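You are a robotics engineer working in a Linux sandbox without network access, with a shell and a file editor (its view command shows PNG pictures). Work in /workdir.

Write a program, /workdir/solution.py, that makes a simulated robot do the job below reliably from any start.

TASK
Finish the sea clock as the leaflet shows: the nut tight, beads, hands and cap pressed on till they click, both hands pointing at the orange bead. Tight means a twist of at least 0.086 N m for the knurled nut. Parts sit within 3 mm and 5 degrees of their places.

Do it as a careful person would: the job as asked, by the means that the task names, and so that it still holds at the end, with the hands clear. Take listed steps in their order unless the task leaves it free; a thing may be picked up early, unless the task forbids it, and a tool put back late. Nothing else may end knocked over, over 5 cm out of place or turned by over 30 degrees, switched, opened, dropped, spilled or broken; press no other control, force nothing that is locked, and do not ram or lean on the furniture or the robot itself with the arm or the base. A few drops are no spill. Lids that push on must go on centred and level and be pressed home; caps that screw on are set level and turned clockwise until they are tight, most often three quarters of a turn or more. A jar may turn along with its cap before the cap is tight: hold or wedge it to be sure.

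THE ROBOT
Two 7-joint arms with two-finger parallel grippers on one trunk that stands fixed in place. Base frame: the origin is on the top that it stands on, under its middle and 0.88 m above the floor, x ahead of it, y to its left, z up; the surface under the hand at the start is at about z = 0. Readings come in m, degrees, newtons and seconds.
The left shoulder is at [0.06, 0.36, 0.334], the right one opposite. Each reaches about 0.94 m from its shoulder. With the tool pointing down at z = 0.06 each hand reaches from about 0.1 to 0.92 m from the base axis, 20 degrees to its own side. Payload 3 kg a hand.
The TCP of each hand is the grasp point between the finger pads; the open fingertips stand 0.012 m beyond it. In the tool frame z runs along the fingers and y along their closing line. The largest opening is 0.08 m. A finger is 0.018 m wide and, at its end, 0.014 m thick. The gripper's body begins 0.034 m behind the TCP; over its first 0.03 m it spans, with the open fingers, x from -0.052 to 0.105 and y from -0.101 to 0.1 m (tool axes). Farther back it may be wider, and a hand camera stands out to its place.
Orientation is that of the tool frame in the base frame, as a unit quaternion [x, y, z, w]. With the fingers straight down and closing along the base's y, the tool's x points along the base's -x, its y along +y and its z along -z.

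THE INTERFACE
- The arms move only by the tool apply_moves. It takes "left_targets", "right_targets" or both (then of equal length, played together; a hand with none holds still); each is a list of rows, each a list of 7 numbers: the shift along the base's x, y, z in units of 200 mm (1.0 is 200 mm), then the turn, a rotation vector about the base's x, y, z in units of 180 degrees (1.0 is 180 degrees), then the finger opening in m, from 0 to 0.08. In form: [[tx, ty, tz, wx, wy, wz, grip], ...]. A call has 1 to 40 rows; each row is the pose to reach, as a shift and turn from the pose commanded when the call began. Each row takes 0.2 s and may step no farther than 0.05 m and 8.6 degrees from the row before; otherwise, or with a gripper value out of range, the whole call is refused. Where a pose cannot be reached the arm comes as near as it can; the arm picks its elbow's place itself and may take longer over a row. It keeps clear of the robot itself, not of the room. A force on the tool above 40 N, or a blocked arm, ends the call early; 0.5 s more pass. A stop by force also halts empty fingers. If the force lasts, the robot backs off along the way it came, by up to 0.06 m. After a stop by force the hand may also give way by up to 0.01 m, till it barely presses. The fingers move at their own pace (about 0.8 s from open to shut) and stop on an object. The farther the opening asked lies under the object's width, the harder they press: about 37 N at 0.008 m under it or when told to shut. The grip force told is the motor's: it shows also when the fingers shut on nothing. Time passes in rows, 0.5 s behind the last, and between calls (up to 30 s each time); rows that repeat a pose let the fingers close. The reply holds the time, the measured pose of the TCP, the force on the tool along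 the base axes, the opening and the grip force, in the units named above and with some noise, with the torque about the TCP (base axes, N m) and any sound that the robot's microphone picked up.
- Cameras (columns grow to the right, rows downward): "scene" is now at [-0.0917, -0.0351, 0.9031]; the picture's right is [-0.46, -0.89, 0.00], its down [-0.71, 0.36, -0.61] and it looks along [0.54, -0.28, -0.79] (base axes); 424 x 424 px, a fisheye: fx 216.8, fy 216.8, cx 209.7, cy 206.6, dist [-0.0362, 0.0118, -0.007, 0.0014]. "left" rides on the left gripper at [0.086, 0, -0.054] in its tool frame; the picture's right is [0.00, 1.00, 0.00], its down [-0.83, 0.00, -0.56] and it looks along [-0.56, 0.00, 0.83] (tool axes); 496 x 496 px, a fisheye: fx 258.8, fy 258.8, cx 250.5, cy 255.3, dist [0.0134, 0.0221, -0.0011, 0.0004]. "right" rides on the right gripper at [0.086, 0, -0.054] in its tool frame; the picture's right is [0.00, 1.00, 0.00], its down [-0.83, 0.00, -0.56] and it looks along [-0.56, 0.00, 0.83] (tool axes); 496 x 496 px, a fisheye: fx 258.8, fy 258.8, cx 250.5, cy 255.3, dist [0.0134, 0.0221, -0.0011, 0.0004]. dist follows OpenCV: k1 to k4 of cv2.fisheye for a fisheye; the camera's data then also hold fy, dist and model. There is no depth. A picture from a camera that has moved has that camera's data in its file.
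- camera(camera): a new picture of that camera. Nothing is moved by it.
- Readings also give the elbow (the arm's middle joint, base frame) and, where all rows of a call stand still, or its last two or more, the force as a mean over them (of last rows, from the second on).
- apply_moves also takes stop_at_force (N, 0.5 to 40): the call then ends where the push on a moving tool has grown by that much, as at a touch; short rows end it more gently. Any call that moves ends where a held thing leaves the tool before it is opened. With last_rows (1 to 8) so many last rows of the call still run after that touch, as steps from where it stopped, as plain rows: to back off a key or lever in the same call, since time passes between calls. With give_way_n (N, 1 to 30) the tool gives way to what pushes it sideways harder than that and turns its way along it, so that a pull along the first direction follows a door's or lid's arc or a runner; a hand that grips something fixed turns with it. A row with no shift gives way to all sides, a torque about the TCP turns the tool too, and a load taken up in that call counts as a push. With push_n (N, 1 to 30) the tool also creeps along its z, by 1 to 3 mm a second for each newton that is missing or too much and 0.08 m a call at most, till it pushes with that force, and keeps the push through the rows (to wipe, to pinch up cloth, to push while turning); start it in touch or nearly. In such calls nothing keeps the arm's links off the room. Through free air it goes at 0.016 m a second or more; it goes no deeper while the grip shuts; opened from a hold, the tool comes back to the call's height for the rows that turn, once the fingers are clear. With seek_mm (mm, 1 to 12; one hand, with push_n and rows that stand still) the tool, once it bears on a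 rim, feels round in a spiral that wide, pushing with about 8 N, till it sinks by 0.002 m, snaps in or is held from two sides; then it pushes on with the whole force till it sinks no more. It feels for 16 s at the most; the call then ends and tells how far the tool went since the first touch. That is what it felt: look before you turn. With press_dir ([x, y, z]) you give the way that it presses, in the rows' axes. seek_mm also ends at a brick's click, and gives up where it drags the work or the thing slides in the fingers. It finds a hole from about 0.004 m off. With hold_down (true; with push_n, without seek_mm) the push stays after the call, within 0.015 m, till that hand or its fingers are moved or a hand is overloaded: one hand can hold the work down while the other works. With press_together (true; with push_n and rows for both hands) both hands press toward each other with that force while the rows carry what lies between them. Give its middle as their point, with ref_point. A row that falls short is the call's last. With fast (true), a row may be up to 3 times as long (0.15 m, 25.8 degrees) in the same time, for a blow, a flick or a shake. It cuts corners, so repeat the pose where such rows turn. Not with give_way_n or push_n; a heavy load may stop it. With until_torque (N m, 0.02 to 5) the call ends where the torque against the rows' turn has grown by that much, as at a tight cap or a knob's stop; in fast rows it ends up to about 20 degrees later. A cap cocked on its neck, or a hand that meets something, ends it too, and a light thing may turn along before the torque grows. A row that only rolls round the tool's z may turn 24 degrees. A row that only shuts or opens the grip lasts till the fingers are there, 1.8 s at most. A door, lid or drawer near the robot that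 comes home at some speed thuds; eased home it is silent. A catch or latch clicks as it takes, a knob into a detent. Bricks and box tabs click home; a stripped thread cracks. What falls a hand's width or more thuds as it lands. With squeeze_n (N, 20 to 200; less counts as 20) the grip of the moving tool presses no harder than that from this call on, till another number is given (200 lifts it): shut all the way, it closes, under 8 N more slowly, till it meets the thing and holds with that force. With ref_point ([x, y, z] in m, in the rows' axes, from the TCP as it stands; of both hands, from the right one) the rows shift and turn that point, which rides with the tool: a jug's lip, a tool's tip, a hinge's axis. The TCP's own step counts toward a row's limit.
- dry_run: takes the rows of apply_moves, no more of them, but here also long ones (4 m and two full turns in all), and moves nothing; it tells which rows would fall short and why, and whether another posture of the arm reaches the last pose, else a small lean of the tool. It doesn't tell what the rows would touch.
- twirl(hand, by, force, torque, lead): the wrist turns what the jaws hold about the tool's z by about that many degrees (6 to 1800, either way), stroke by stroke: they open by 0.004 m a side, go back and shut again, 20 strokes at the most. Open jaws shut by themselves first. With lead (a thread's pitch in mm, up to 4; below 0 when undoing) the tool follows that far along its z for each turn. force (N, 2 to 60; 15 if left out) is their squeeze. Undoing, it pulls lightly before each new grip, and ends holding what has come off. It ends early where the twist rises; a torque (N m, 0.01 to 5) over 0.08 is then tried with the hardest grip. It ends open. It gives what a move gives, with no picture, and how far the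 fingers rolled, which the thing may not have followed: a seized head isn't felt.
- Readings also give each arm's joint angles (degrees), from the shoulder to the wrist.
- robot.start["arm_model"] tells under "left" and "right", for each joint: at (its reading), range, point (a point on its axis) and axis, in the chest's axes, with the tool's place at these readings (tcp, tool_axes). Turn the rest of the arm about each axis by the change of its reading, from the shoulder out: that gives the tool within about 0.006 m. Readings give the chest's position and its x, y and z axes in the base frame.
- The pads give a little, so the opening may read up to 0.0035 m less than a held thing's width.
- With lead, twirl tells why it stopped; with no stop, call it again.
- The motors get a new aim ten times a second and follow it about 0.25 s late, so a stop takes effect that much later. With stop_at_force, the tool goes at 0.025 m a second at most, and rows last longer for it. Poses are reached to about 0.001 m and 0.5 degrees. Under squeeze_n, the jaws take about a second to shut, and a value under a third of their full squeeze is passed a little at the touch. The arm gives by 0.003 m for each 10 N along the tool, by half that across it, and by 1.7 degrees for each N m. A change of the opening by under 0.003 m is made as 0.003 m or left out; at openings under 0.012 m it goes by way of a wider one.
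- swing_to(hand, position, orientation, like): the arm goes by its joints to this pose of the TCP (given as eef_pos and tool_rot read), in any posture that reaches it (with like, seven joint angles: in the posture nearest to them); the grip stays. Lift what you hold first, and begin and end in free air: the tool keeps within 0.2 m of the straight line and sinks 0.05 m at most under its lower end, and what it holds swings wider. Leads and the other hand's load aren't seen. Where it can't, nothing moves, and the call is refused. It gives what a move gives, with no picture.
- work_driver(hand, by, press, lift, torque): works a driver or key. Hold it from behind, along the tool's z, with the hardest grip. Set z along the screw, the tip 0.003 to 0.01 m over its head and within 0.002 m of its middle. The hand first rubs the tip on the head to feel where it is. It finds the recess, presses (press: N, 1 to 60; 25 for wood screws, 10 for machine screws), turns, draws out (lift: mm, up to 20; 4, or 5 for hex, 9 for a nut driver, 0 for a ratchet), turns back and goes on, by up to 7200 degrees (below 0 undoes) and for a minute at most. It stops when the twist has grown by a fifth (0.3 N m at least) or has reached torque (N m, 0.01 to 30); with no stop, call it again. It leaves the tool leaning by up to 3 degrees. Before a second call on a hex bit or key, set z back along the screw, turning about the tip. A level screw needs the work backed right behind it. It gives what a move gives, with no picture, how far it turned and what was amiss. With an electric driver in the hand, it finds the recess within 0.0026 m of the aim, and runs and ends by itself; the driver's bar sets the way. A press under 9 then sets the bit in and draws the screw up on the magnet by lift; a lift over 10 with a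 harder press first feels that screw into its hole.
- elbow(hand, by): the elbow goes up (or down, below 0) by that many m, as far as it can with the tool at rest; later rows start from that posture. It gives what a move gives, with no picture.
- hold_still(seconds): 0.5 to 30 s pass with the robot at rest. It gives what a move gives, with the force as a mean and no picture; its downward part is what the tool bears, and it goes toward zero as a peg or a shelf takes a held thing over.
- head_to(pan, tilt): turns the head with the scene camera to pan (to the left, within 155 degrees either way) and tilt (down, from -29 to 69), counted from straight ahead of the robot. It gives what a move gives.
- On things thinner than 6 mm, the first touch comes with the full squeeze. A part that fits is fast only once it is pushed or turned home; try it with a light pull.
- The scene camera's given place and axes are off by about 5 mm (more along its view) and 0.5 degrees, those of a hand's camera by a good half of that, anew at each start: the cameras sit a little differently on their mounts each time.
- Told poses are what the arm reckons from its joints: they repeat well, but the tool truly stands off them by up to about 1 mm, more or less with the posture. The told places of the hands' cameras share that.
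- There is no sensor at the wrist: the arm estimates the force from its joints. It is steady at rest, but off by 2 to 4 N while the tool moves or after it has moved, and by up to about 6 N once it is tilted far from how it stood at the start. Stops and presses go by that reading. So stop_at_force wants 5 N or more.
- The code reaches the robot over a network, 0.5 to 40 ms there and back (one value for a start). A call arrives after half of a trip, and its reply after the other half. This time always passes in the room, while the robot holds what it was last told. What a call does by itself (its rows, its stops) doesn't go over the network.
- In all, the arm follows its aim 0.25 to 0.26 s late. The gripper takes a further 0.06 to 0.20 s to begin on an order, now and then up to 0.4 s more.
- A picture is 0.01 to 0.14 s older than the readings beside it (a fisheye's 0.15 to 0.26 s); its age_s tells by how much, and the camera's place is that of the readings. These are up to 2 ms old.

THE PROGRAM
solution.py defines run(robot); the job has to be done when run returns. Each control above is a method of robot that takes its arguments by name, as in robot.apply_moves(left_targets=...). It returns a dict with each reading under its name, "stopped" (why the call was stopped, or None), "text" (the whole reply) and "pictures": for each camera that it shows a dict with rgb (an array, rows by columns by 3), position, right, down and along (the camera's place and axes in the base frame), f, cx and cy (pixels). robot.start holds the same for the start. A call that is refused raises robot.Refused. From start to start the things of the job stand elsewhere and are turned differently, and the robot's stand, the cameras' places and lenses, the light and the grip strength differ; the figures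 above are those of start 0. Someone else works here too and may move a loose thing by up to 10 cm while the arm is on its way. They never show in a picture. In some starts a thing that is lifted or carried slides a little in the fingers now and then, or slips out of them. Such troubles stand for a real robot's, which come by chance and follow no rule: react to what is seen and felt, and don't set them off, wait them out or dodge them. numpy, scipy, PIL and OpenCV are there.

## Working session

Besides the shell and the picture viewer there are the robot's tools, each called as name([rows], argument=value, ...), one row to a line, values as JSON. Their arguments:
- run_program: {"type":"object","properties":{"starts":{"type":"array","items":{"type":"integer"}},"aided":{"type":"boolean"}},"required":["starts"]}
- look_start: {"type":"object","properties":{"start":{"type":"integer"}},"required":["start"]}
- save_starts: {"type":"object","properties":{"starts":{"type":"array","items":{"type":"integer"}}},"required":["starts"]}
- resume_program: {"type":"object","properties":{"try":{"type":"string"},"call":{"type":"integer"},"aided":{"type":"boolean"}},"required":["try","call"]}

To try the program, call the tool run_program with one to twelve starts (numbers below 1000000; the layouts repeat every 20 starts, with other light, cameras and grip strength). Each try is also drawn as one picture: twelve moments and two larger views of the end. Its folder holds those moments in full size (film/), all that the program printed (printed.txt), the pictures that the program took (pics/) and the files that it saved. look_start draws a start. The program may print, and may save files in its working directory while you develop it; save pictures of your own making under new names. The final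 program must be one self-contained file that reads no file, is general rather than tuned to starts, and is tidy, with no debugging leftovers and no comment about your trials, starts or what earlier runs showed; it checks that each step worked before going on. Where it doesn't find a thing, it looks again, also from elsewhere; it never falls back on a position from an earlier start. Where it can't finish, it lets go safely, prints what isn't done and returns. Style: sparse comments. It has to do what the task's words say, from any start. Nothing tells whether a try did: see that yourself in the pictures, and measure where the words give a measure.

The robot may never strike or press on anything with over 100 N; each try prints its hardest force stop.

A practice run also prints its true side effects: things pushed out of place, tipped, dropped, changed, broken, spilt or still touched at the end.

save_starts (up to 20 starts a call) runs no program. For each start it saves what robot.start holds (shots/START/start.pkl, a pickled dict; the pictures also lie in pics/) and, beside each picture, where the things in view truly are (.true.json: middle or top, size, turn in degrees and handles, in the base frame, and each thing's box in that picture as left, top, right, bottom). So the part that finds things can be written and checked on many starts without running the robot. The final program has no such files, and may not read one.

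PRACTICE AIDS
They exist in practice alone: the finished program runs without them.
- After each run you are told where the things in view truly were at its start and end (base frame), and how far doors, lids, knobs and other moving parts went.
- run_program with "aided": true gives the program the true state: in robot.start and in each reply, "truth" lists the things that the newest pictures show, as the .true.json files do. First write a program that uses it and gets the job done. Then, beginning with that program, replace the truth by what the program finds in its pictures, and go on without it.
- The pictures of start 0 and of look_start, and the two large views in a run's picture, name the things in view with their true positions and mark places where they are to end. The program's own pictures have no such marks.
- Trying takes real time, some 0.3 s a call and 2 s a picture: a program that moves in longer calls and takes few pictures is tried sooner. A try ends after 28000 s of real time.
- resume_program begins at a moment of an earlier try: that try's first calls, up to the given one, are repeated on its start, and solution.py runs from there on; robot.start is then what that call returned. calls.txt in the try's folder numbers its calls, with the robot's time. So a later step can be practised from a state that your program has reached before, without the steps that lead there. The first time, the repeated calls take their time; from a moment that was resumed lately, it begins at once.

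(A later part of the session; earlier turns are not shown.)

```bash
cd /workdir; ls -la src dev; cat src/a_head.py src/b_view.py src/c_chain.py
```

```text
dev:
total 136
drwxr-xr-x 2 agent agent 4096 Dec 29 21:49 .
drwxr-xr-x 8 agent agent 4096 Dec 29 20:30 ..
-rw-r--r-- 1 agent agent 2477 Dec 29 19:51 ba1.py
-rw-r--r-- 1 agent agent 2888 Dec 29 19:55 base.py
-rw-r--r-- 1 agent agent 1106 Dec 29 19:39 ex1.py
-rw-r--r-- 1 agent agent 2490 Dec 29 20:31 ex10.py
-rw-r--r-- 1 agent agent  504 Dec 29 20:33 ex11.py
-rw-r--r-- 1 agent agent 1064 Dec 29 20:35 ex12.py
-rw-r--r-- 1 agent agent 1229 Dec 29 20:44 ex13.py
-rw-r--r-- 1 agent agent 2721 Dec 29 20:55 ex14.py
-rw-r--r-- 1 agent agent 1597 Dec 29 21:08 ex15.py
-rw-r--r-- 1 agent agent 4543 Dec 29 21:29 ex16.py
-rw-r--r-- 1 agent agent 1710 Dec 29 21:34 ex17.py
-rw-r--r-- 1 agent agent 1493 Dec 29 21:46 ex18.py
-rw-r--r-- 1 agent agent  688 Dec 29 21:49 ex19.py
-rw-r--r-- 1 agent agent 1650 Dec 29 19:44 ex2.py
-rw-r--r-- 1 agent agent  259 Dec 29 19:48 ex3.py
-rw-r--r-- 1 agent agent 1307 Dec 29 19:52 ex4.py
-rw-r--r-- 1 agent agent 1421 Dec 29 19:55 ex5.py
-rw-r--r-- 1 agent agent 1539 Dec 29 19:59 ex6.py
-rw-r--r-- 1 agent agent 1121 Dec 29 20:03 ex7.py
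-rw-r--r-- 1 agent agent 1003 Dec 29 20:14 ex8.py
-rw-r--r-- 1 agent agent 1361 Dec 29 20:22 ex9.py
-rw-r--r-- 1 agent agent  176 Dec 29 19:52 fix0_left.npy
-rw-r--r-- 1 agent agent  176 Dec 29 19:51 fix0_right.npy
-rw-r--r-- 1 agent agent 1669 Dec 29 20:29 kin.py
-rw-r--r-- 1 agent agent 2691 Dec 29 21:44 lib.py
-rw-r--r-- 1 agent agent  760 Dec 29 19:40 mont.py
-rw-r--r-- 1 agent agent 2303 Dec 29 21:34 spy.py
-rw-r--r-- 1 agent agent 2219 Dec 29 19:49 vis.py
-rw-r--r-- 1 agent agent 2901 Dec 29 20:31 xarm.py
-rw-r--r-- 1 agent agent 1328 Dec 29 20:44 xops.py
-rw-r--r-- 1 agent agent 1167 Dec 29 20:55 xops2.py

src:
total 52
drwxr-xr-x 2 agent agent 4096 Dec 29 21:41 .
drwxr-xr-x 8 agent agent 4096 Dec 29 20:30 ..
-rw-r--r-- 1 agent agent 1467 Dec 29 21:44 a_head.py
-rw-r--r-- 1 agent agent 3812 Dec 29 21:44 b_view.py
-rw-r--r-- 1 agent agent 2107 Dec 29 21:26 c_chain.py
-rw-r--r-- 1 agent agent 4871 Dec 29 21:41 d_clock.py
-rw-r--r-- 1 agent agent 4467 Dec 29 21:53 e_room.py
-rw-r--r-- 1 agent agent 5907 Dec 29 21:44 f_parts.py
-rw-r--r-- 1 agent agent 5876 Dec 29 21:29 m_arm.py
"""Finishes the sea clock: washer, nut, four hour beads, both hands and the cap."""
import time
from collections import namedtuple

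import cv2
import numpy as np
from scipy import ndimage
from scipy.optimize import least_squares
from scipy.spatial.transform import Rotation

UP = np.array([0.0, 0.0, 1.0])
DOWN = np.diag([-1.0, 1.0, -1.0])
Pose = namedtuple('Pose', 'p yaw pitch', defaults=(0.0, 0.0))


class Failed(Exception):
    """A step cannot be finished."""


class Setback(Exception):
    """An attempt went wrong and may be repeated."""


def turn(axis, degrees):
    return cv2.Rodrigues(np.asarray(axis, float) * np.radians(degrees))[0]


def rotvec(R):
    return Rotation.from_matrix(R).as_rotvec(degrees=True)


def attitude(yaw, pitch=0.0):
    """Fingers down; at yaw 0 the camera is on the robot's side, and pitch raises it."""
    return turn(UP, yaw) @ turn([0, 1, 0], pitch) @ DOWN


def unit(v):
    return v / np.linalg.norm(v, axis=-1, keepdims=True)


def ramp(x, start, end):
    return np.clip((x - start) / (end - start), 0, 1)


def heading(degrees):
    return np.array([np.cos(np.radians(degrees)), np.sin(np.radians(degrees)), 0.0])


def bearing(v):
    return float(np.degrees(np.arctan2(v[1], v[0])))


def wrap(degrees, period=360.0):
    return (degrees + period / 2) % period - period / 2


def at_height(p, z):
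    return np.array([p[0], p[1], z])


def flat_distance(a, b):
    return float(np.hypot(a[0] - b[0], a[1] - b[1]))


def tones(rgb):
    """Red over green, green over blue and brightness, as logarithms."""
    logs = np.log(rgb + 8)
    return np.stack([logs[..., 0] - logs[..., 1], logs[..., 1] - logs[..., 2], logs[..., 1]], -1)


class View:
    """A fisheye picture and its camera's pose, corrected by what is known of the mount."""

    def __init__(self, picture, mount):
        self.rgb = np.asarray(picture['rgb'], np.float32)
        U, _, Vt = np.linalg.svd(np.column_stack([picture['right'], picture['down'], picture['along']]))
        self.told_R, self.told_eye = U @ Vt, np.array(picture['position'], float)
        self.f = np.array([picture['f'], picture['fy']])
        self.centre = np.array([picture['cx'], picture['cy']])
        self.dist = np.array(picture['dist'])
        self.correct(mount)
        tone, self.wood = tones(self.rgb[:320:4, ::4]).reshape(-1, 3), np.array([0.18, 0.34, 4.7])
        for _ in range(2):
            wooden = (np.abs(tone - self.wood) < [0.12, 0.14, 0.9]).all(1)
            self.wood = np.median(tone[wooden], axis=0) if wooden.sum() > 200 else self.wood

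    def correct(self, mount):
        self.eye = self.told_eye + self.told_R @ mount[:3]
        self.R = self.told_R @ cv2.Rodrigues(np.array(mount[3:]))[0]

    def bend(self, t):
        k, s = self.dist, t * t
        return t * (1 + s * (k[0] + s * (k[1] + s * (k[2] + s * k[3]))))

    def project(self, points):
        q = (np.asarray(points) - self.eye) @ self.R
        r = np.hypot(q[..., 0], q[..., 1]) + 1e-12
        return q[..., :2] * (self.bend(np.arctan2(r, q[..., 2])) / r)[..., None] * self.f + self.centre

    def ray(self, pixels):
        m = (np.asarray(pixels, float) - self.centre) / self.f
        d = np.linalg.norm(m, axis=-1) + 1e-12
        t = d.copy()
        for _ in range(12):
            t += d - self.bend(t)
        return np.concatenate([m * (np.sin(t) / d)[..., None], np.cos(t)[..., None]], -1) @ self.R.T

    def on_plane(self, pixels, z):
        d = self.ray(pixels)
        return self.eye + d * ((z - self.eye[2]) / d[..., 2])[..., None]

    def shows(self, points, margin=4):
        """Whether the points lie in the picture, short of the fingertips."""
        px = self.project(points)
        inside = (px.min(-1) > margin) & (px[..., 0] < self.rgb.shape[1] - margin)
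        return inside & (px[..., 1] < self.centre[1] + 58) & (np.linalg.norm(px - self.centre, axis=-1) < 280 - margin)

    def sample(self, points, image=None):
        px = self.project(points).astype(np.float32)
        px = px.reshape(-1, px.shape[-2], 2)
        out = cv2.remap(self.rgb if image is None else image, px, None, cv2.INTER_LINEAR)
        return out.reshape(np.shape(points)[:-1] + out.shape[2:])


def likeness(colour, tone):
    """From 0 to 1, how much a tone, taken relative to the board's wood, is of that colour."""
    tint = tone[..., 0] + 0.14 + 1j * (tone[..., 1] + 0.3)
    strength, hue = np.abs(tint), np.angle(tint, deg=True)
    if colour == 'pale':
        return ramp(strength, 0.27, 0.08) * ramp(tone[..., 2], -0.8, -0.3)
    if colour == 'black':
        return ramp(strength, 0.3, 0.12) * ramp(tone[..., 2], 0.2, -0.8)
    if colour == 'red':
        return ramp(tint.real - 0.8 * tint.imag, 0.1, 0.55) * ramp(hue, 36, 26)
    if colour == 'orange':
        return ramp(tint.real - 0.42 * tint.imag, 0.04, 0.19) * ramp(hue, 18, 32) * ramp(strength, 0.15, 0.4)
    return ramp(strength, 0.45, 0.85) * ramp(hue, 58, 68) * ramp(hue, 110, 95)


def grid(centre, half_x, half_y, step):
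    """Points of a level patch; rows run along x and columns along y."""
    x, y = (np.arange(-round(h / step), round(h / step) + 1) * step for h in (half_x, half_y))
    return np.stack(np.broadcast_arrays(centre[0] + x[:, None], centre[1] + y[None, :], centre[2]), -1)


class Chain:
    """Kinematics of one arm, from the robot's own arm model."""

    def __init__(self, start, hand):
        model, chest = start['arm_model'][hand], np.array(start['chest position'])
        self.at = np.array(model['at'])
        self.low, self.high = np.array(model['range']).T
        self.points = np.array(model['point']) + chest
        self.axes = np.array([a / np.linalg.norm(a) for a in np.array(model['axis'])])
        self.tcp = np.array(model['tcp']) + chest
        self.tool = np.array(model['tool_axes']).T
        self.shoulder = self.points[0]
        self.sense = np.sign(self.axes[0][2])

    def forward(self, q):
        R, t, points, axes = np.eye(3), np.zeros(3), [], []
        for p, a, d in zip(self.points, self.axes, q - self.at):
            points.append(R @ p + t)
            axes.append(R @ a)
            Q = turn(a, d)
            t, R = t + R @ (p - Q @ p), R @ Q
        return R @ self.tcp + t, R @ self.tool, np.array(points), np.array(axes)

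    def inverse(self, p, yaw, pitch=0.0):
        """Joint angles with the elbow up, or None."""
        R = attitude(yaw, pitch)
        out = p - 0.21 * R[:, 2] - self.shoulder
        swing, far = bearing(out), np.hypot(out[0], out[1])
        middle = (self.low[6] + self.high[6]) / 2
        roll = middle + wrap(self.sense * (swing - yaw) - middle)
        q = np.array([self.sense * swing, 150 * far - 58, 0, 195 - 130 * far, 0, 45, roll])
        rest, keep = q.copy(), np.diag([0.004, 0, 0.02, 0, 0.006, 0, 0])
        for step in range(40):
            tcp, tool, points, axes = self.forward(q)
            miss = np.r_[p - tcp, 0.3 * cv2.Rodrigues(R @ tool.T)[0].ravel()]
            if step > 8 and np.abs(miss).max() < 2e-4:
                return q
            J = np.vstack([np.cross(axes, tcp - points).T, 0.3 * axes.T])
            pull = keep @ keep * (step < 8)
            dq = np.linalg.solve(J.T @ J + pull + 1e-4 * np.eye(7), J.T @ miss - pull @ np.radians(q - rest))
            q = np.clip(q + np.clip(np.degrees(dq), -20, 20), self.low + 1.5, self.high - 1.5)
        return None
```

```bash
cd /workdir; cat src/d_clock.py src/e_room.py
```

```text
FACE_Z, FACE_RADIUS, DOT_RADIUS, PIN_RADIUS = 0.0353, 0.081, 0.0645, 0.066
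DOT_HOURS = (1, 2, 4, 5, 7, 8, 10, 11)


class Clock:
    """The middle of the face and the bearing of twelve o'clock."""

    def __init__(self, centre, noon):
        self.centre, self.noon = np.array(centre, float), noon

    def at(self, hour, radius):
        return self.centre + radius * heading(self.noon - 30 * hour)


def coolness(rgb):
    return (rgb[..., 1] + rgb[..., 2] - 2 * rgb[..., 0]) / (rgb.sum(-1) + 30)


def rough_noon(views, centre):
    """The painted sea deepens from sand to navy toward twelve o'clock."""
    near = grid([0, 0, 0], 0.07, 0.07, 0.002).reshape(-1, 3)
    near = near[np.linalg.norm(near, axis=1) < 0.07]
    slopes = []
    for view in views:
        seen = near[view.shows(centre + near)]
        rgb = view.sample(centre + seen)
        hue = (rgb[:, 2] - rgb[:, 1]) / (np.ptp(rgb, axis=1) + 10)
        slopes.append(np.linalg.lstsq(seen + UP, hue, rcond=None)[0])
    return bearing(np.median(slopes, axis=0))


def spot_clock(view):
    """The rough place of the clock, by its sea and its strip of sand."""
    step = 0.003
    points = grid([0.27, view.eye[1], FACE_Z], 0.24, 0.6, step)
    sea = np.clip((coolness(view.sample(points)) - 0.05) / 0.25, 0, 1).astype(np.float32)
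    near = grid([0, 0, 0], 0.096, 0.096, step)
    r = np.linalg.norm(near, axis=-1)
    best, centre = 0.5, None
    for noon in range(0, 360, 10):
        water = (r < FACE_RADIUS - 0.003) & (near @ heading(noon) > -0.043)
        dry = ~water & (r < 0.096)
        score = cv2.matchTemplate(sea, (water / water.sum() - dry / dry.sum()).astype(np.float32), cv2.TM_CCORR)
        i, j = np.unravel_index(score.argmax(), score.shape)
        if score[i, j] > best and view.shows(points[i + len(near) // 2, j + len(near) // 2]):
            best, centre = score[i, j], points[i + len(near) // 2, j + len(near) // 2]
    return None if centre is None else Clock(centre, rough_noon([view], centre))


def find_dots(view, clock, reach, twist):
    """(hour, pixel) of each painted dot that shows, searched round a guess of the clock's place."""
    step = 0.0004
    points = grid(clock.centre, 0.075 + reach, 0.075 + reach, step)
    red = np.sqrt(view.sample(points)[..., 0] + 10)
    core, fine = cv2.GaussianBlur(red, (0, 0), 2.0), cv2.GaussianBlur(red, (0, 0), 1.2)
    ring = np.zeros((21, 21), np.uint8)
    cv2.circle(ring, (10, 10), 9, 1)
    rise = np.clip(core - cv2.dilate(core, ring), 0, 1.5)
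    wide, n, mid = cv2.GaussianBlur(rise, (0, 0), 2.0), round(reach / step), len(points) // 2
    best = (-1.0, None)
    for noon in clock.noon + np.arange(-twist, twist + 0.1, 0.5):
        cells = np.array([mid + np.round(DOT_RADIUS / step * heading(noon - 30 * h)[:2]) for h in DOT_HOURS], int)
        score = sum(wide[i - n:i + n + 1, j - n:j + n + 1] for i, j in cells)
        if score.max() > best[0]:
            best = (score.max(), cells + np.unravel_index(score.argmax(), score.shape) - n)
    dots = []
    offsets = np.stack(np.mgrid[-11:12, -11:12], -1)
    distance = np.linalg.norm(offsets, axis=-1)
    for hour, (i, j) in zip(DOT_HOURS, best[1]):
        local = rise[i - 6:i + 7, j - 6:j + 7]
        if local.max() < 0.3:
            continue
        i, j = np.array([i, j]) + np.unravel_index(local.argmax(), local.shape) - 6
        patch = fine[i - 11:i + 12, j - 11:j + 12] ** 2
        floor = np.median(patch[distance > 8.5])
        weight = np.clip((patch - floor) / (patch[11, 11] - floor) - 0.35, 0, 0.4) * (distance < 8.5)
        shift = (weight[..., None] * offsets).sum((0, 1)) / weight.sum()
        dots.append((hour, view.project(points[i, j] + np.r_[shift * step, 0])))
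    return dots


def fit_clock(sightings, clock, mount=None):
    """Fits the clock, and the camera's mount if one is given, to (view, dots) pairs."""
    def unpack(x):
        return Clock([x[0], x[1], x[3] if mount is not None else clock.centre[2]], np.degrees(x[2]))

    def misses(x):
        out = []
        for view, dots in sightings:
            if mount is not None:
                view.correct(x[4:])
            places = np.array([unpack(x).at(hour, DOT_RADIUS) for hour, _ in dots])
            out.append((view.project(places) - [pixel for _, pixel in dots]).ravel() / 0.3)
        if mount is not None:
            out.append(np.r_[(x[3] - FACE_Z) / 0.001, x[4:7] / 0.005, x[7:] / 0.008])
        return np.concatenate(out)

    x = np.r_[clock.centre[:2], np.radians(clock.noon)]
    if mount is not None:
        x = np.r_[x, clock.centre[2], mount]
    for loss in ('soft_l1', 'cauchy'):
        x = least_squares(misses, x, loss=loss, f_scale=1.5, x_scale=0.001).x
    count = sum(len(dots) for _, dots in sightings)
    pixels = 0.3 * np.linalg.norm(misses(x)[:2 * count].reshape(-1, 2), axis=1)
    return unpack(x), x[4:], pixels


BOARD_Z, BOARD_HALF = 0.009, np.array([0.1, 0.29])

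# Room left to the things round the board, in its axes: x from, x to, y from, y to, height, rise along x.
SURROUNDINGS = np.array([
    [0.105, 1.0, -0.30, 0.19, 0.01, 1.45],
    [0.108, 1.0, 0.165, 0.305, 0.073, 0.0],
    [0.135, 1.0, 0.195, 0.275, 0.1, 0.0],
    [-0.03, 1.0, 0.375, 1.0, 0.07, 0.0],
    [0.02, 1.0, 0.41, 1.0, 0.4, 0.0],
    [-0.13, 0.0, 0.41, 1.0, 0.03, 0.0],
    [0.035, 1.0, -1.0, -0.295, 0.105, 0.0],
    [-0.005, 1.0, -1.0, -0.35, 0.05, 0.0],
    [0.21, 1.0, -1.0, 1.0, 1.0, 0.0],
])


def warmth(rgb):
    return (rgb[..., 0] - rgb[..., 2]) / (rgb[..., 0] + rgb[..., 2] + 20)


class Board:
    def __init__(self, centre, yaw):
        self.centre, self.yaw, self.axes = at_height(centre, 0), yaw, turn(UP, yaw)

    def local(self, points):
        return (points - self.centre) @ self.axes

    def at(self, x, y, z=BOARD_Z):
        return self.centre + self.axes @ [x, y, z]

    def inset(self, points):
        """How far inside the board's edge the points lie."""
        return (BOARD_HALF - np.abs(self.local(points)[..., :2])).min(-1)


def find_board(view, clock):
    """Fits the board's outline to the edge between wood and cloth."""
    warm = cv2.GaussianBlur(warmth(view.rgb), (0, 0), 0.8)
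    along = np.linspace(-0.96, 0.96, 60)
    rim = np.concatenate([np.c_[np.full(60, s), along, np.zeros(60)] for s in (-1, 1)]
                         + [np.c_[along[::2], np.full(30, s), np.zeros(30)] for s in (-1, 1)])
    outward = np.trunc(rim)
    rim = rim * np.r_[BOARD_HALF, 0] + BOARD_Z * UP

    def contrast(x, gap):
        board = Board(x, x[2])
        inner, outer = (view.sample(board.centre + (rim + s * gap * outward) @ board.axes.T, warm) for s in (-1, 1))
        return np.clip(inner - outer, 0, 0.25).mean()

    guesses = [np.array([clock.centre[0] + dx, clock.centre[1] + dy, 0.0])
               for dx in np.arange(-0.1, 0.13, 0.012) for dy in np.arange(-0.12, 0.12, 0.012)]
    x = max(guesses, key=lambda x: contrast(x, 0.014))
    for gap in (0.014, 0.008, 0.004, 0.002, 0.0015):
        steps = np.stack(np.mgrid[-2:3, -2:3, -2:3], -1).reshape(-1, 3) * [gap / 3, gap / 3, gap * 100]
        x = max(x + steps, key=lambda x: contrast(x, gap))
    return Board(x, x[2]) if contrast(x, 0.005) > 0.06 else None


def block(x, y, z, step):
    """Points that fill a box."""
    spans = [np.linspace(a, b, int(np.ceil(abs(b - a) / step)) + 1) for a, b in (x, y, z)]
    return np.stack(np.meshgrid(*spans), -1).reshape(-1, 3)


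BODY = np.concatenate([
    block((-0.019, 0.019), (-0.103, 0.103), (-0.034, -0.034), 0.011),
    block((-0.029, 0.029), (-0.103, 0.103), (-0.1, -0.06), 0.03),
    block((-0.053, -0.03), (-0.017, 0.017), (-0.081, -0.044), 0.012),
    block((-0.04, 0.04), (-0.088, -0.05), (-0.15, -0.112), 0.04),
    [[x, y, z] for y in (-0.013, 0, 0.013)
     for x, z in ((0.091, -0.049), (0.108, -0.072), (0.074, -0.061), (0.091, -0.084), (0.06, -0.075), (0.04, -0.082))],
    [r * heading(a) + [0, 0, z] for a in range(0, 360, 30) for r, z in ((0.047, -0.11), (0.062, -0.18), (0.062, -0.26))],
])


def fingers(opening):
    pad = block((-0.009, 0.009), (0, 0.014), (0.012, -0.004), 0.005)
    knuckle = block((-0.012, 0.012), (0.012, 0.027), (-0.018, -0.032), 0.012)
    one = np.concatenate([pad, knuckle]) + [0, opening / 2, 0]
    return np.concatenate([one, one * [1, -1, 1]])


class Room:
    """What a hand has to keep clear of; posts are upright cylinders (x, y, radius, top)."""

    def __init__(self, board, posts):
        self.board, self.posts = board, np.array(posts)
        slab = [[-BOARD_HALF[0], BOARD_HALF[0], -BOARD_HALF[1], BOARD_HALF[1], BOARD_Z, 0], [-9, 9, -9, 9, 0, 0]]
        self.boxes = np.concatenate([SURROUNDINGS, slab])

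    def gap(self, points):
        x, y, z = self.board.local(points).T[:, :, None]
        x0, x1, y0, y1, top, rise = self.boxes.T
        aside = np.maximum(np.maximum(x0 - x, x - x1), np.maximum(y0 - y, y - y1))
        boxes = np.maximum(aside, (z - top - rise * (x - x0)) / np.hypot(1, rise))
        aside = np.linalg.norm(points[:, None, :2] - self.posts[:, :2], axis=-1) - self.posts[:, 2]
        return min(boxes.min(), np.maximum(aside, z - self.posts[:, 3]).min())

    def gaps(self, p, R, opening):
        """The least distances of the fingers and of the rest of the hand from anything."""
        return self.gap(p + fingers(opening) @ R.T), self.gap(p + BODY @ R.T)
```

```bash
cd /workdir; cat src/f_parts.py src/m_arm.py
```

```text
class Kind:
    """A sort of round part; its outline is tabled, in complex numbers, for every angle between axis and view."""

    def __init__(self, name, colour, radius, height, shoulder=0.0, blade=0.0):
        self.name, self.colour, self.radius, self.height = name, colour, radius, height
        self.domed, self.blade = shoulder > 0, blade
        arc = np.linspace(0, np.pi / 2, 6)
        self.r = np.r_[radius, radius - shoulder * (1 - np.cos(arc))]
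        self.h = np.r_[-height / 2, height / 2 - shoulder * (1 - np.sin(arc))]
        rings = self.r[:, None] * np.exp(1j * np.linspace(0, 2 * np.pi, 48))
        outlines = []
        for angle in np.radians(np.arange(0, 181, 3)):
            z = self.h[:, None] * np.sin(angle) + rings.real * np.cos(angle) + 1j * rings.imag
            z = (z / (1 + (self.h[:, None] * np.cos(angle) - rings.real * np.sin(angle)) / 0.16)).ravel()
            hull = cv2.convexHull(np.float32(np.c_[z.real, z.imag] * 1e3), returnPoints=False).ravel()
            z = z[np.r_[hull, hull[0]]]
            run = np.r_[0, np.cumsum(np.abs(np.diff(z)))]
            outlines.append(np.interp(np.linspace(0, run[-1], 48, endpoint=False), run, z))
        self.outlines = np.array(outlines)
        tangent = np.roll(self.outlines, 1, axis=1) - np.roll(self.outlines, -1, axis=1)
        self.normals = 1j * tangent / np.abs(tangent)

    def depth(self, axes):
        """How far the part's middle stands over what it lies on."""
        up = np.asarray(axes)[..., 2:]
        return (self.r * np.sqrt(np.clip(1 - up ** 2, 0, 1)) - self.h * up).max(-1)


WASHER = Kind('washer', 'black', 0.0113, 0.003)
NUT = Kind('nut', 'brass', 0.0118, 0.009)
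ORANGE = Kind('orange bead', 'orange', 0.0075, 0.0124, shoulder=0.003)
WHITE = Kind('white bead', 'pale', 0.0075, 0.0124, shoulder=0.003)
SHORT = Kind('short hand', 'black', 0.008, 0.01, blade=0.046)
LONG = Kind('long hand', 'red', 0.008, 0.01, blade=0.07)
CAP = Kind('cap', 'pale', 0.0063, 0.012, shoulder=0.0028)
KINDS = (WASHER, NUT, ORANGE, WHITE, SHORT, LONG, CAP)


class Patch:
    """What a view shows round a point, redrawn square to the line of sight."""
    STEP = 0.0003

    def __init__(self, view, kind, centre, half):
        self.kind, self.centre, self.sight = kind, centre, unit(centre - view.eye)
        right = unit(np.cross(self.sight, view.R[:, 1]))
        down = np.cross(self.sight, right)
        self.across = right + 1j * down
        flat = grid([0, 0, 0], half, half, self.STEP)
        self.rgb = view.sample(centre + flat[..., 1:2] * right + flat[..., :1] * down)
        tone = tones(cv2.GaussianBlur(self.rgb, (0, 0), 1.2)) - view.wood
        self.alike, self.light = likeness(kind.colour, tone), tone[..., 2]
        gy, gx = np.gradient(self.light - cv2.GaussianBlur(self.light, (0, 0), 6), self.STEP * 1000)
        self.edges = (gx + 1j * gy) ** 2 / (cv2.dilate(gx ** 2 + gy ** 2, np.ones((5, 5))) + 0.025 ** 2)

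    def at(self, image, z):
        middle = len(image) // 2
        i, j = (np.clip(np.rint(v / self.STEP).astype(int) + middle, 0, 2 * middle) for v in (z.imag, z.real))
        return image[i, j]

    def outline(self, centres, axes):
        row = np.rint(np.degrees(np.arccos(np.clip(axes @ self.sight, -1, 1))) / 3).astype(int)
        spin = np.exp(1j * np.angle(axes @ self.across))[..., None]
        middle = ((centres - self.centre) @ self.across)[..., None]
        return middle, self.kind.outlines[row] * spin, self.kind.normals[row] * spin

    def score(self, centres, axes):
        """How well the colours follow the part's outline, and whether its hole is where it should be."""
        middle, outline, normals = self.outline(centres, axes)
        inside, outside = (self.at(self.alike, middle + (outline + s * normals)) for s in (-0.0008, 0.0008))
        edges = (self.at(self.edges, middle + outline) * normals.conj() ** 2).real
        score = (inside - outside + 0.5 * inside * outside * edges).mean(-1)
        if self.kind.domed:
            facing, along = axes @ self.sight, (axes @ self.across)[..., None]
            end = middle - np.sign(facing)[..., None] * along * self.kind.height / 2
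            flanks = self.at(self.light, end + np.exp(1j * np.angle(along)) * [0.004j, -0.004j]).min(-1)
            hole = np.clip(flanks - self.at(self.light, end)[..., 0] - 0.35, -0.1, 0.4)
            score = score + 0.5 * hole * np.sign(facing) * ramp(np.abs(facing), 0.2, 0.45)
        return score


def tilted(tilt, azimuth):
    return np.sin(np.radians(tilt)) * heading(azimuth) + np.cos(np.radians(tilt)) * UP


ANY_WAY = np.array([UP, -UP] + [tilted(90, a) for a in range(0, 360, 15)]
                   + [tilted(t, a) for t in (25, 45, 65, 135) for a in range(0, 360, 20)])


def fit_part(kind, views, guess, grounds, reach, axes=ANY_WAY):
    """The (score, middle, axis) that best explain the views, for a part that lies on one of the ground heights."""
    start = at_height(guess, np.mean(grounds) + kind.height / 2)
    patches = [Patch(view, kind, start, reach + kind.radius + 0.006 + np.ptp(grounds) / 2) for view in views]
    places = np.concatenate([grid(at_height(guess, z), reach, reach, 0.001).reshape(-1, 3) for z in grounds])
    centres = places[:, None] + kind.depth(axes)[:, None] * UP
    coarse = sum(patch.score(centres, axes) for patch in patches).argmax(0)
    nudges = grid([0, 0, 0], 0.0012, 0.0012, 0.0003).reshape(-1, 1, 3)
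    centres = centres[coarse, np.arange(len(axes))] + nudges
    scores = np.array([patch.score(centres, axes) for patch in patches]) - 2e4 * (nudges ** 2).sum(-1)
    steady = np.abs(np.sin(2 * np.arccos(axes[:, 2]))) < 0.1
    total = scores.max(1).mean(0) - 0.04 * ~steady
    k = total.argmax()
    weights = np.exp(100 * (scores[..., k] - scores[..., k].max(1, keepdims=True)))
    return total[k], (weights / weights.sum(1, keepdims=True)).mean(0) @ centres[:, k], axes[k]


TRAVEL_Z = 0.115
EYE = np.array([0.086, 0.0, -0.054])


class Arm:
    """One arm with its gripper and camera."""

    def __init__(self, robot, hand):
        self.robot, self.hand, self.chain = robot, hand, Chain(robot.start, hand)
        self.mount, self.calibrated, self.holding, self.heard = np.zeros(6), False, False, ''
        self.read(robot.start)
        self.aim, self.aim_R, self.grip = self.pos, self.R, min(self.width, 0.08)
        self.rest = Pose(at_height(self.chain.shoulder + [0.24, 0, 0], 0.62))

    def read(self, reply):
        self.pos, self.q, self.force, self.torque = (
            np.array(reply[f'{self.hand}_{key}']) for key in ('eef_pos', 'joint angles', 'force', 'ft_torque'))
        self.R = Rotation.from_quat(reply[f'{self.hand}_tool_rot']).as_matrix()
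        self.width = reply[f'{self.hand}_grip_width']
        self.heard += ''.join(line for line in reply['text'].splitlines() if line.startswith('heard'))

    def arrive(self, reply, p, R):
        self.read(reply)
        self.aim, self.aim_R = (self.pos, self.R) if reply['stopped'] else (p, R)
        if self.holding and self.width < 0.008:
            self.holding = False
            raise Setback('it slipped out of the fingers')
        return reply['stopped']

    def swing(self, p, R, q):
        try:
            reply = self.robot.swing_to(hand=self.hand, position=p.tolist(), like=q.tolist(),
                                        orientation=Rotation.from_matrix(R).as_quat().tolist())
        except self.robot.Refused:
            return False
        return not self.arrive(reply, p, R)

    def rows(self, p, roll=0.0, step=0.02, rate=20.0):
        n = int(max(1, np.ceil(np.linalg.norm(p - self.aim) / step), np.ceil(abs(roll) / rate)))
        whole = np.r_[(p - self.aim) / 0.2, 0, 0, roll / 180]
        return [(whole * k / n).tolist() + [self.grip] for k in range(1, n + 1)]

    def move(self, p, roll=0.0, step=0.02, rate=20.0, hold=0, **options):
        """Goes straight to p, rolling about the upright; tells why it stopped, if it did."""
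        rows = self.rows(p, roll, step, rate)
        reply = self.robot.apply_moves(**{f'{self.hand}_targets': rows + rows[-1:] * hold}, **options)
        return self.arrive(reply, p, turn(UP, roll) @ self.aim_R)

    def lift(self, z, **options):
        return self.move(at_height(self.aim, z), **options)

    def reaches(self, p):
        reply = self.robot.dry_run(**{f'{self.hand}_targets': self.rows(p)})
        return 'every row is in reach' in reply['text']

    def open(self, width):
        self.grip, self.holding = width, False
        self.move(self.aim)

    def shut(self, squeeze):
        self.grip = 0.0
        self.move(self.aim, squeeze_n=squeeze)
        self.holding = self.width > 0.008
        return self.holding

    def look(self):
        time.sleep(0.3)
        return View(self.robot.camera(camera=self.hand)['pictures'][self.hand], self.mount)

    def route(self, pose, room):
        """Joint angles that lead to the pose with the hand clear of the room, or None."""
        def clear(a, b):
            steps = np.linspace(a, b, 2 + int(np.abs(b - a).max() / 6))[1:]
            return all(min(room.gaps(*self.chain.forward(q)[:2], self.width)) > 0.012 for q in steps)

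        def above(p, z):
            out = at_height(room.board.at(0, np.clip(room.board.local(p)[1], -0.2, 0.2)), z) - self.chain.shoulder
            return self.chain.shoulder + out * np.r_[[max(1, 0.34 / np.hypot(*out[:2]))] * 2, 1]

        goal = self.chain.inverse(*pose)
        if goal is None or clear(self.q, goal):
            return goal if goal is None else [goal]
        for z in (0.15, 0.22, 0.33, 0.46):
            first = self.chain.inverse(above(self.pos, z), bearing(self.R[:, 1]) - 90)
            last = self.chain.inverse(above(pose.p, z), pose.yaw)
            for stops in ([first], [last], [first, last]):
                if all(q is not None for q in stops) and all(map(clear, [self.q] + stops, stops + [goal])):
                    return stops + [goal]
        return None

    def travel(self, pose, room):
        """Rises clear of the work and swings to the pose; tells whether it got there."""
        if self.aim[2] < TRAVEL_Z - 0.001:
            self.lift(TRAVEL_Z, step=0.012)
        stops = self.route(pose, room)
        for goal in stops or []:
            far = np.linalg.norm(self.chain.forward(goal)[0] - self.pos)
            for q in np.linspace(self.q, goal, 2 + int(far / 0.25))[1:]:
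                p, R = self.chain.forward(q)[:2]
                if np.allclose(q, stops[-1]):
                    p, R = pose.p, attitude(pose.yaw, pose.pitch)
                if not self.swing(p, R, q):
                    return False
        return stops is not None

    def look_at(self, p, room, aside=(0.0, 0.0, 0.0)):
        """A picture of p, taken as nearly as can be from straight above p + aside, or None."""
        now, choices = bearing(self.R[:, 1]) - 90, []
        inward = at_height(room.board.at(0, np.clip(room.board.local(p)[1], -0.18, 0.18)) - p - aside, 0)
        inward /= np.linalg.norm(inward) + 0.01
        for pull in (0.0, 0.02, 0.04, 0.07, 0.1):
            for yaw in range(0, 360, 15):
                for pitch in (0, 20):
                    R = attitude(yaw, pitch)
                    tcp = at_height(p + aside + pull * inward - R @ EYE, TRAVEL_Z)
                    x, y, z = (p - tcp) @ R - EYE
                    if -0.85 < x / z < 0.15 and abs(y / z) < 0.8:
                        choices.append((pull + abs(wrap(yaw - now)) / 2e4 + pitch / 4e3, Pose(tcp, yaw, pitch)))
        for _, pose in sorted(choices, key=lambda choice: choice[0]):
            if min(room.gaps(pose.p, attitude(pose.yaw, pose.pitch), self.width)) > 0.016 and self.travel(pose, room):
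                return self.look()
        return None
```

```bash
cd /workdir; cat dev/lib.py dev/spy.py dev/ex16.py; cat dev/ex19.py
```

```text
import glob, pickle, sys, os, time
for f in sorted(glob.glob('/workdir/src/[a-y]_*.py')): exec(compile(open(f).read(), f, 'exec'))
np.set_printoptions(suppress=True, precision=4, linewidth=200)
def save(n, im): cv2.imwrite(n, cv2.cvtColor(np.clip(im,0,255).astype(np.uint8), cv2.COLOR_RGB2BGR) if im.ndim == 3 else np.clip(im,0,255).astype(np.uint8))
def tile(ims, cols):
    h=max(i.shape[0] for i in ims); w=max(i.shape[1] for i in ims)
    rows=(len(ims)+cols-1)//cols
    M=np.zeros((rows*h,cols*w,3),np.uint8)
    for k,i in enumerate(ims):
        if i.ndim==2: i=np.dstack([i]*3)
        M[(k//cols)*h:(k//cols)*h+i.shape[0],(k%cols)*w:(k%cols)*w+i.shape[1]]=np.clip(i,0,255)
    return M
def label(im, t, col=(255,255,0)):
    im=np.ascontiguousarray(np.clip(im,0,255).astype(np.uint8))
    if im.ndim==2: im=np.dstack([im]*3)
    cv2.putText(im,str(t),(2,12),cv2.FONT_HERSHEY_SIMPLEX,0.4,col,1); return im
def load(run): return pickle.load(open(glob.glob(f'/workdir/runs/{run}*/views.pkl')[0],'rb'))
def truth(v):
    t=v['truth']; return t['things'] if isinstance(t,dict) else t
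def views(run):
    L=load(run); meta=L[-1]; out=[]
    for p in L[:-1]:
        v=View(p,meta.get(p['hand'],np.zeros(6))); v.tag=p['tag']; v.pic=p; v.hand=p['hand']; out.append(v)
    return out,meta
def start_truth(s):
    import json
    seen={}
    for cam in ('scene','left','right'):
        for t in json.load(open(f'/workdir/shots/{s%20}/pics/000_{cam}.true.json'))['things']:
            if any(k in t['name'] for k in ('washer','nut',' hand','cap','bead')) and 'centre' in t: seen[(t['name'],tuple(t['centre']))]=t
    return list(seen.values())
def crop(v,p,n=70,zoom=3.5):
    c=v.project(np.array(p,float))
    if not (0<c[0]<496 and 0<c[1]<496): return None
    return cv2.resize(cv2.getRectSubPix(v.rgb,(n,n),tuple(map(float,c)))[::-1,::-1],None,fx=zoom,fy=zoom,interpolation=cv2.INTER_CUBIC)
def draw_fit(v, shape, centre, axis, half=0.017, zoom=2, alike=False):
    p=Patch(v,shape,centre,half); m,o,_=p.outline(centre,axis); z=(m+o)/Patch.STEP+len(p.rgb)//2*(1+1j)
    im=np.ascontiguousarray(np.clip(cv2.resize(np.dstack([p.alike*255]*3) if alike else p.rgb*1.25,None,fx=zoom,fy=zoom),0,255).astype(np.uint8))
    for q in z: cv2.circle(im,(int((q.real+.5)*zoom),int((q.imag+.5)*zoom)),1,(0,255,0),-1)
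    return im
def tilt_of(axis): return round(float(np.degrees(np.arccos(np.clip(axis[2],-1,1)))))
KIND={'white hour bead':WHITE,'orange hour bead':ORANGE,'spindle cap':CAP,'washer':WASHER,'short hand':SHORT,'long hand':LONG,'knurled nut':NUT}
def hub(t):
    c=np.array(t['centre'])
    return c - heading(t['yaw'] + 90) * (t['size'][1] / 2 - 0.008) if 'hand' in t['name'] else c


import pickle
LOG, TAG = [], ['']
LOGFILE = open('log.txt', 'w')
def log(*a): print(*a, file=LOGFILE); LOGFILE.flush()
class Spy:
    """Logs every call; development only."""
    def __init__(s, robot):
        s.robot, s.start, s.Refused, s.n, s.state = robot, robot.start, robot.Refused, 0, robot.start
        s.truth = robot.start.get('truth')
    def __getattr__(s, name):
        def call(**kw):
            hand = kw.get('hand') or kw.get('camera') or ('left' if 'left_targets' in kw else 'right')
            try: r = getattr(s.robot, name)(**kw)
            except s.Refused as e:
                s.n += 1; log('   #%d' % s.n, name, hand[0], 'REFUSED', e, np.round(kw.get('position', []), 3)); raise
            s.n += 1
            if r.get('truth'): s.truth = r['truth']
            if name == 'camera':
                v = dict(r['pictures'][hand]); v.update(hand=hand, tag=TAG[0], truth=r.get('truth'), n=s.n)
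                v['state'] = {k: x for k, x in s.state.items() if k not in ('pictures', 'truth', 'arm_model')}
                LOG.append(v); log('   #%d' % s.n, 'camera', hand[0], len(LOG) - 1, TAG[0])
            elif name == 'dry_run':
                if 'every row' not in r['text']: log('   #%d' % s.n, 'dry', r['text'][:200].replace('\n', ' | '))
            else:
                s.state = r
                keep = [l[:110] for l in r['text'].split('\n') if not l.startswith(('left_', 'right_', 'chest', 'head', 'left j', 'right j', 't:', 'stops so far'))]
                R = Rotation.from_quat(r[hand + '_tool_rot']).as_matrix()
                opts = {k: v for k, v in kw.items() if k not in ('hand', 'position', 'orientation', 'like', 'left_targets', 'right_targets')}
                log('   #%d' % s.n, name[:5], hand[0], 't%.0f' % r['t'], np.round(np.array(r[hand + '_eef_pos']) * 1000, 1).tolist(), 'yaw %.1f pitch %.1f' % (bearing(R[:, 1]) - 90, np.degrees(np.arcsin(R[2, 0]))),
                      'F', r[hand + '_force'], 'Tz', r[hand + '_ft_torque'][2], 'w %.1f' % (1000 * r[hand + '_grip_width']), opts or '', keep or '')
            return r
        return call
def things(r, name=None):
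    t = r['things'] if isinstance(r, dict) else r
    return [x for x in t if name is None or x['name'] == name]
def dump(): pickle.dump(LOG, open('views.pkl', 'wb'))
NAMES = ('washer', 'knurled nut', 'orange hour bead', 'white hour bead', 'short hand', 'long hand', 'spindle cap')
def calib(A, clock, room):
    pics = []
    s = A.chain.sense; c = at_height(clock.centre, 0)
    az = bearing(c - A.chain.shoulder)
    for yaw, pitch, z, off in ((-60, 0, .115, 0), (-15, 30, .13, 0.02), (20, 0, .115, 0), (60, 30, .13, 0.02), (100, 0, .115, 0), (180, 0, .115, 0)):
        yaw = az + s * yaw
        TAG[0] = 'calib'
        if A.travel(Pose(c + [0, 0, z] + off * heading(yaw), yaw, pitch), room): pics.append(A.look())
        else: print('calib pose skipped', yaw, pitch)
    for reach, twist in ((0.012, 12), (0.006, 4), (0.002, 1.5)):
        sight = [(v, find_dots(v, clock, reach, twist)) for v in pics]
        sight = [x for x in sight if len(x[1]) >= 2]
        clock, A.mount, e = fit_clock(sight, clock, A.mount)
    print('MOUNT', A.hand, np.round(clock.centre * 1000, 2), round(clock.noon, 2), np.round(A.mount[:3] * 1000, 2), np.round(np.degrees(A.mount[3:]), 2), len(e), np.round(np.median(e), 2))
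    META[A.hand] = A.mount; META['clock_' + A.hand] = (clock.centre, clock.noon)
    return clock
META = {}
def run(robot):
    robot = Spy(robot)
    L, R = Arm(robot, 'left'), Arm(robot, 'right')
    try:
        for A in (L, R):
            A.move(A.aim + [-0.03, 0, 0.06]); A.move(np.array([0.3, A.aim[1], A.aim[2] + 0.04]), step=0.03)
        q = L.chain.inverse(*L.rest); L.swing(L.rest.p, attitude(0), q)
        p = np.array([0.3, 0, 0.3]); R.swing(p, attitude(0, 25), R.chain.inverse(p, 0, 25))
        TAG[0] = 'survey'; v = R.look(); clock = spot_clock(v); board = find_board(v, clock)
        room = Room(board, [[0.06, 0.36, 0.085, 0.4], [0.06, -0.36, 0.085, 0.4], [0, 0, 0.05, 1], [*clock.centre[:2], 0.083, 0.047], [*clock.centre[:2], 0.008, 0.08]])
        clock = calib(R, clock, room)
        v.correct(R.mount); board = room.board = find_board(v, clock); META['board'] = (board.centre, board.yaw)
        print('board', board.centre, board.yaw, things(robot.truth, 'clock making board'))
        known = {}
        def note():
            for t in things(robot.truth) + things(robot.start['truth']):
                if t['name'] in NAMES: known[(t['name'], tuple(t['centre']))] = t
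        def row(A, ys):
            for y in ys:
                TAG[0] = 'row'
                if A.travel(Pose(board.at(0.03, y, 0.135), 0, 15), room): A.look(); note()
                else: print('row skipped', y)
        def closeups(A, parts):
            for t in parts:
                c = np.array(t['centre']); az = bearing(c - A.chain.shoulder)
                odd = t['tilt'] != 0 or t['foot_top_z'][0] < 0.008
                if 'hand' in t['name']: c = c - heading(t['yaw'] + 90) * (t['size'][1] / 2 - 0.008)
                TAG[0] = t['name'] + ' top'
                if A.look_at(c, room) is None: print('no view')
                if odd:
                    for d in (az + 180 + 50, az + 180 - 50):
                        TAG[0] = t['name'] + ' side'
                        if A.look_at(c, room, 0.075 * heading(d)) is None: print('no view')
                if odd:
                    for dy in (0, 35, 70, -35, -70, 105, 140, 170):
                        yaw = az + dy * A.chain.sense; low = at_height(c, 0.062)
                        if min(room.gaps(low, attitude(yaw), 0.08)) < 0.005 or A.chain.inverse(low, yaw) is None: continue
                        if not A.travel(Pose(at_height(c, TRAVEL_Z), yaw), room): continue
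                        TAG[0] = t['name'] + ' above'; A.look()
                        if A.reaches(low): A.move(low); TAG[0] = t['name'] + ' near'; A.look()
                        break
        def chosen(side):
            ts = sorted([t for t in known.values() if board.local(np.array(t['centre']))[1] * side > 0], key=lambda t: t['centre'][1])
            return [t for k, t in enumerate(ts) if t['tilt'] != 0 or t['foot_top_z'][0] < 0.008 or board.inset(np.array(t['centre'])) < 0.014 or (k + int(clock.noon)) % 3 == 0]
        row(R, (-0.16, -0.06, 0.06, 0.16, 0.25))
        if board.centre[1] < 0.15: closeups(R, chosen(1))
        print('rest', R.travel(R.rest, room))
        p = Pose(np.array([0.3, 0.2, 0.45]))
        print('up', L.travel(p, room))
        if board.centre[1] < 0.15: calib(L, clock, room)
        row(L, (-0.06, -0.16, -0.25) if board.centre[1] < 0.15 else (0.06, 0.16, 0.25))
        closeups(L, chosen(-1) if board.centre[1] < 0.15 else chosen(1))
    finally:
        LOG.append(dict(tag='meta', **META)); dump()
def run(robot):
    robot = Spy(robot)
    L, R = Arm(robot, 'left'), Arm(robot, 'right')
    for A in (L, R):
        A.move(A.aim + [-0.03, 0, 0.06]); A.move(np.array([0.3, A.aim[1], A.aim[2] + 0.04]), step=0.03)
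    R.open(0.026)
    p = np.array([0.3, -0.2, 0.3]); R.swing(p, attitude(0), R.chain.inverse(p, 0))
    p = np.array([0.3, 0.2, 0.33]); L.swing(p, attitude(-90, -30), L.chain.inverse(p, -90, -30))
    p = np.array([0.3, 0.09, 0.335]); L.swing(p, attitude(-90, -50), L.chain.inverse(p, -90, -50))
    for yaw in (0, 90, 180, -90):
        p = np.array([0.3, -0.2, 0.3]); R.swing(p, attitude(yaw), R.chain.inverse(p, yaw)); L.look()
    LOG.append(dict(tag='meta')); dump()
```

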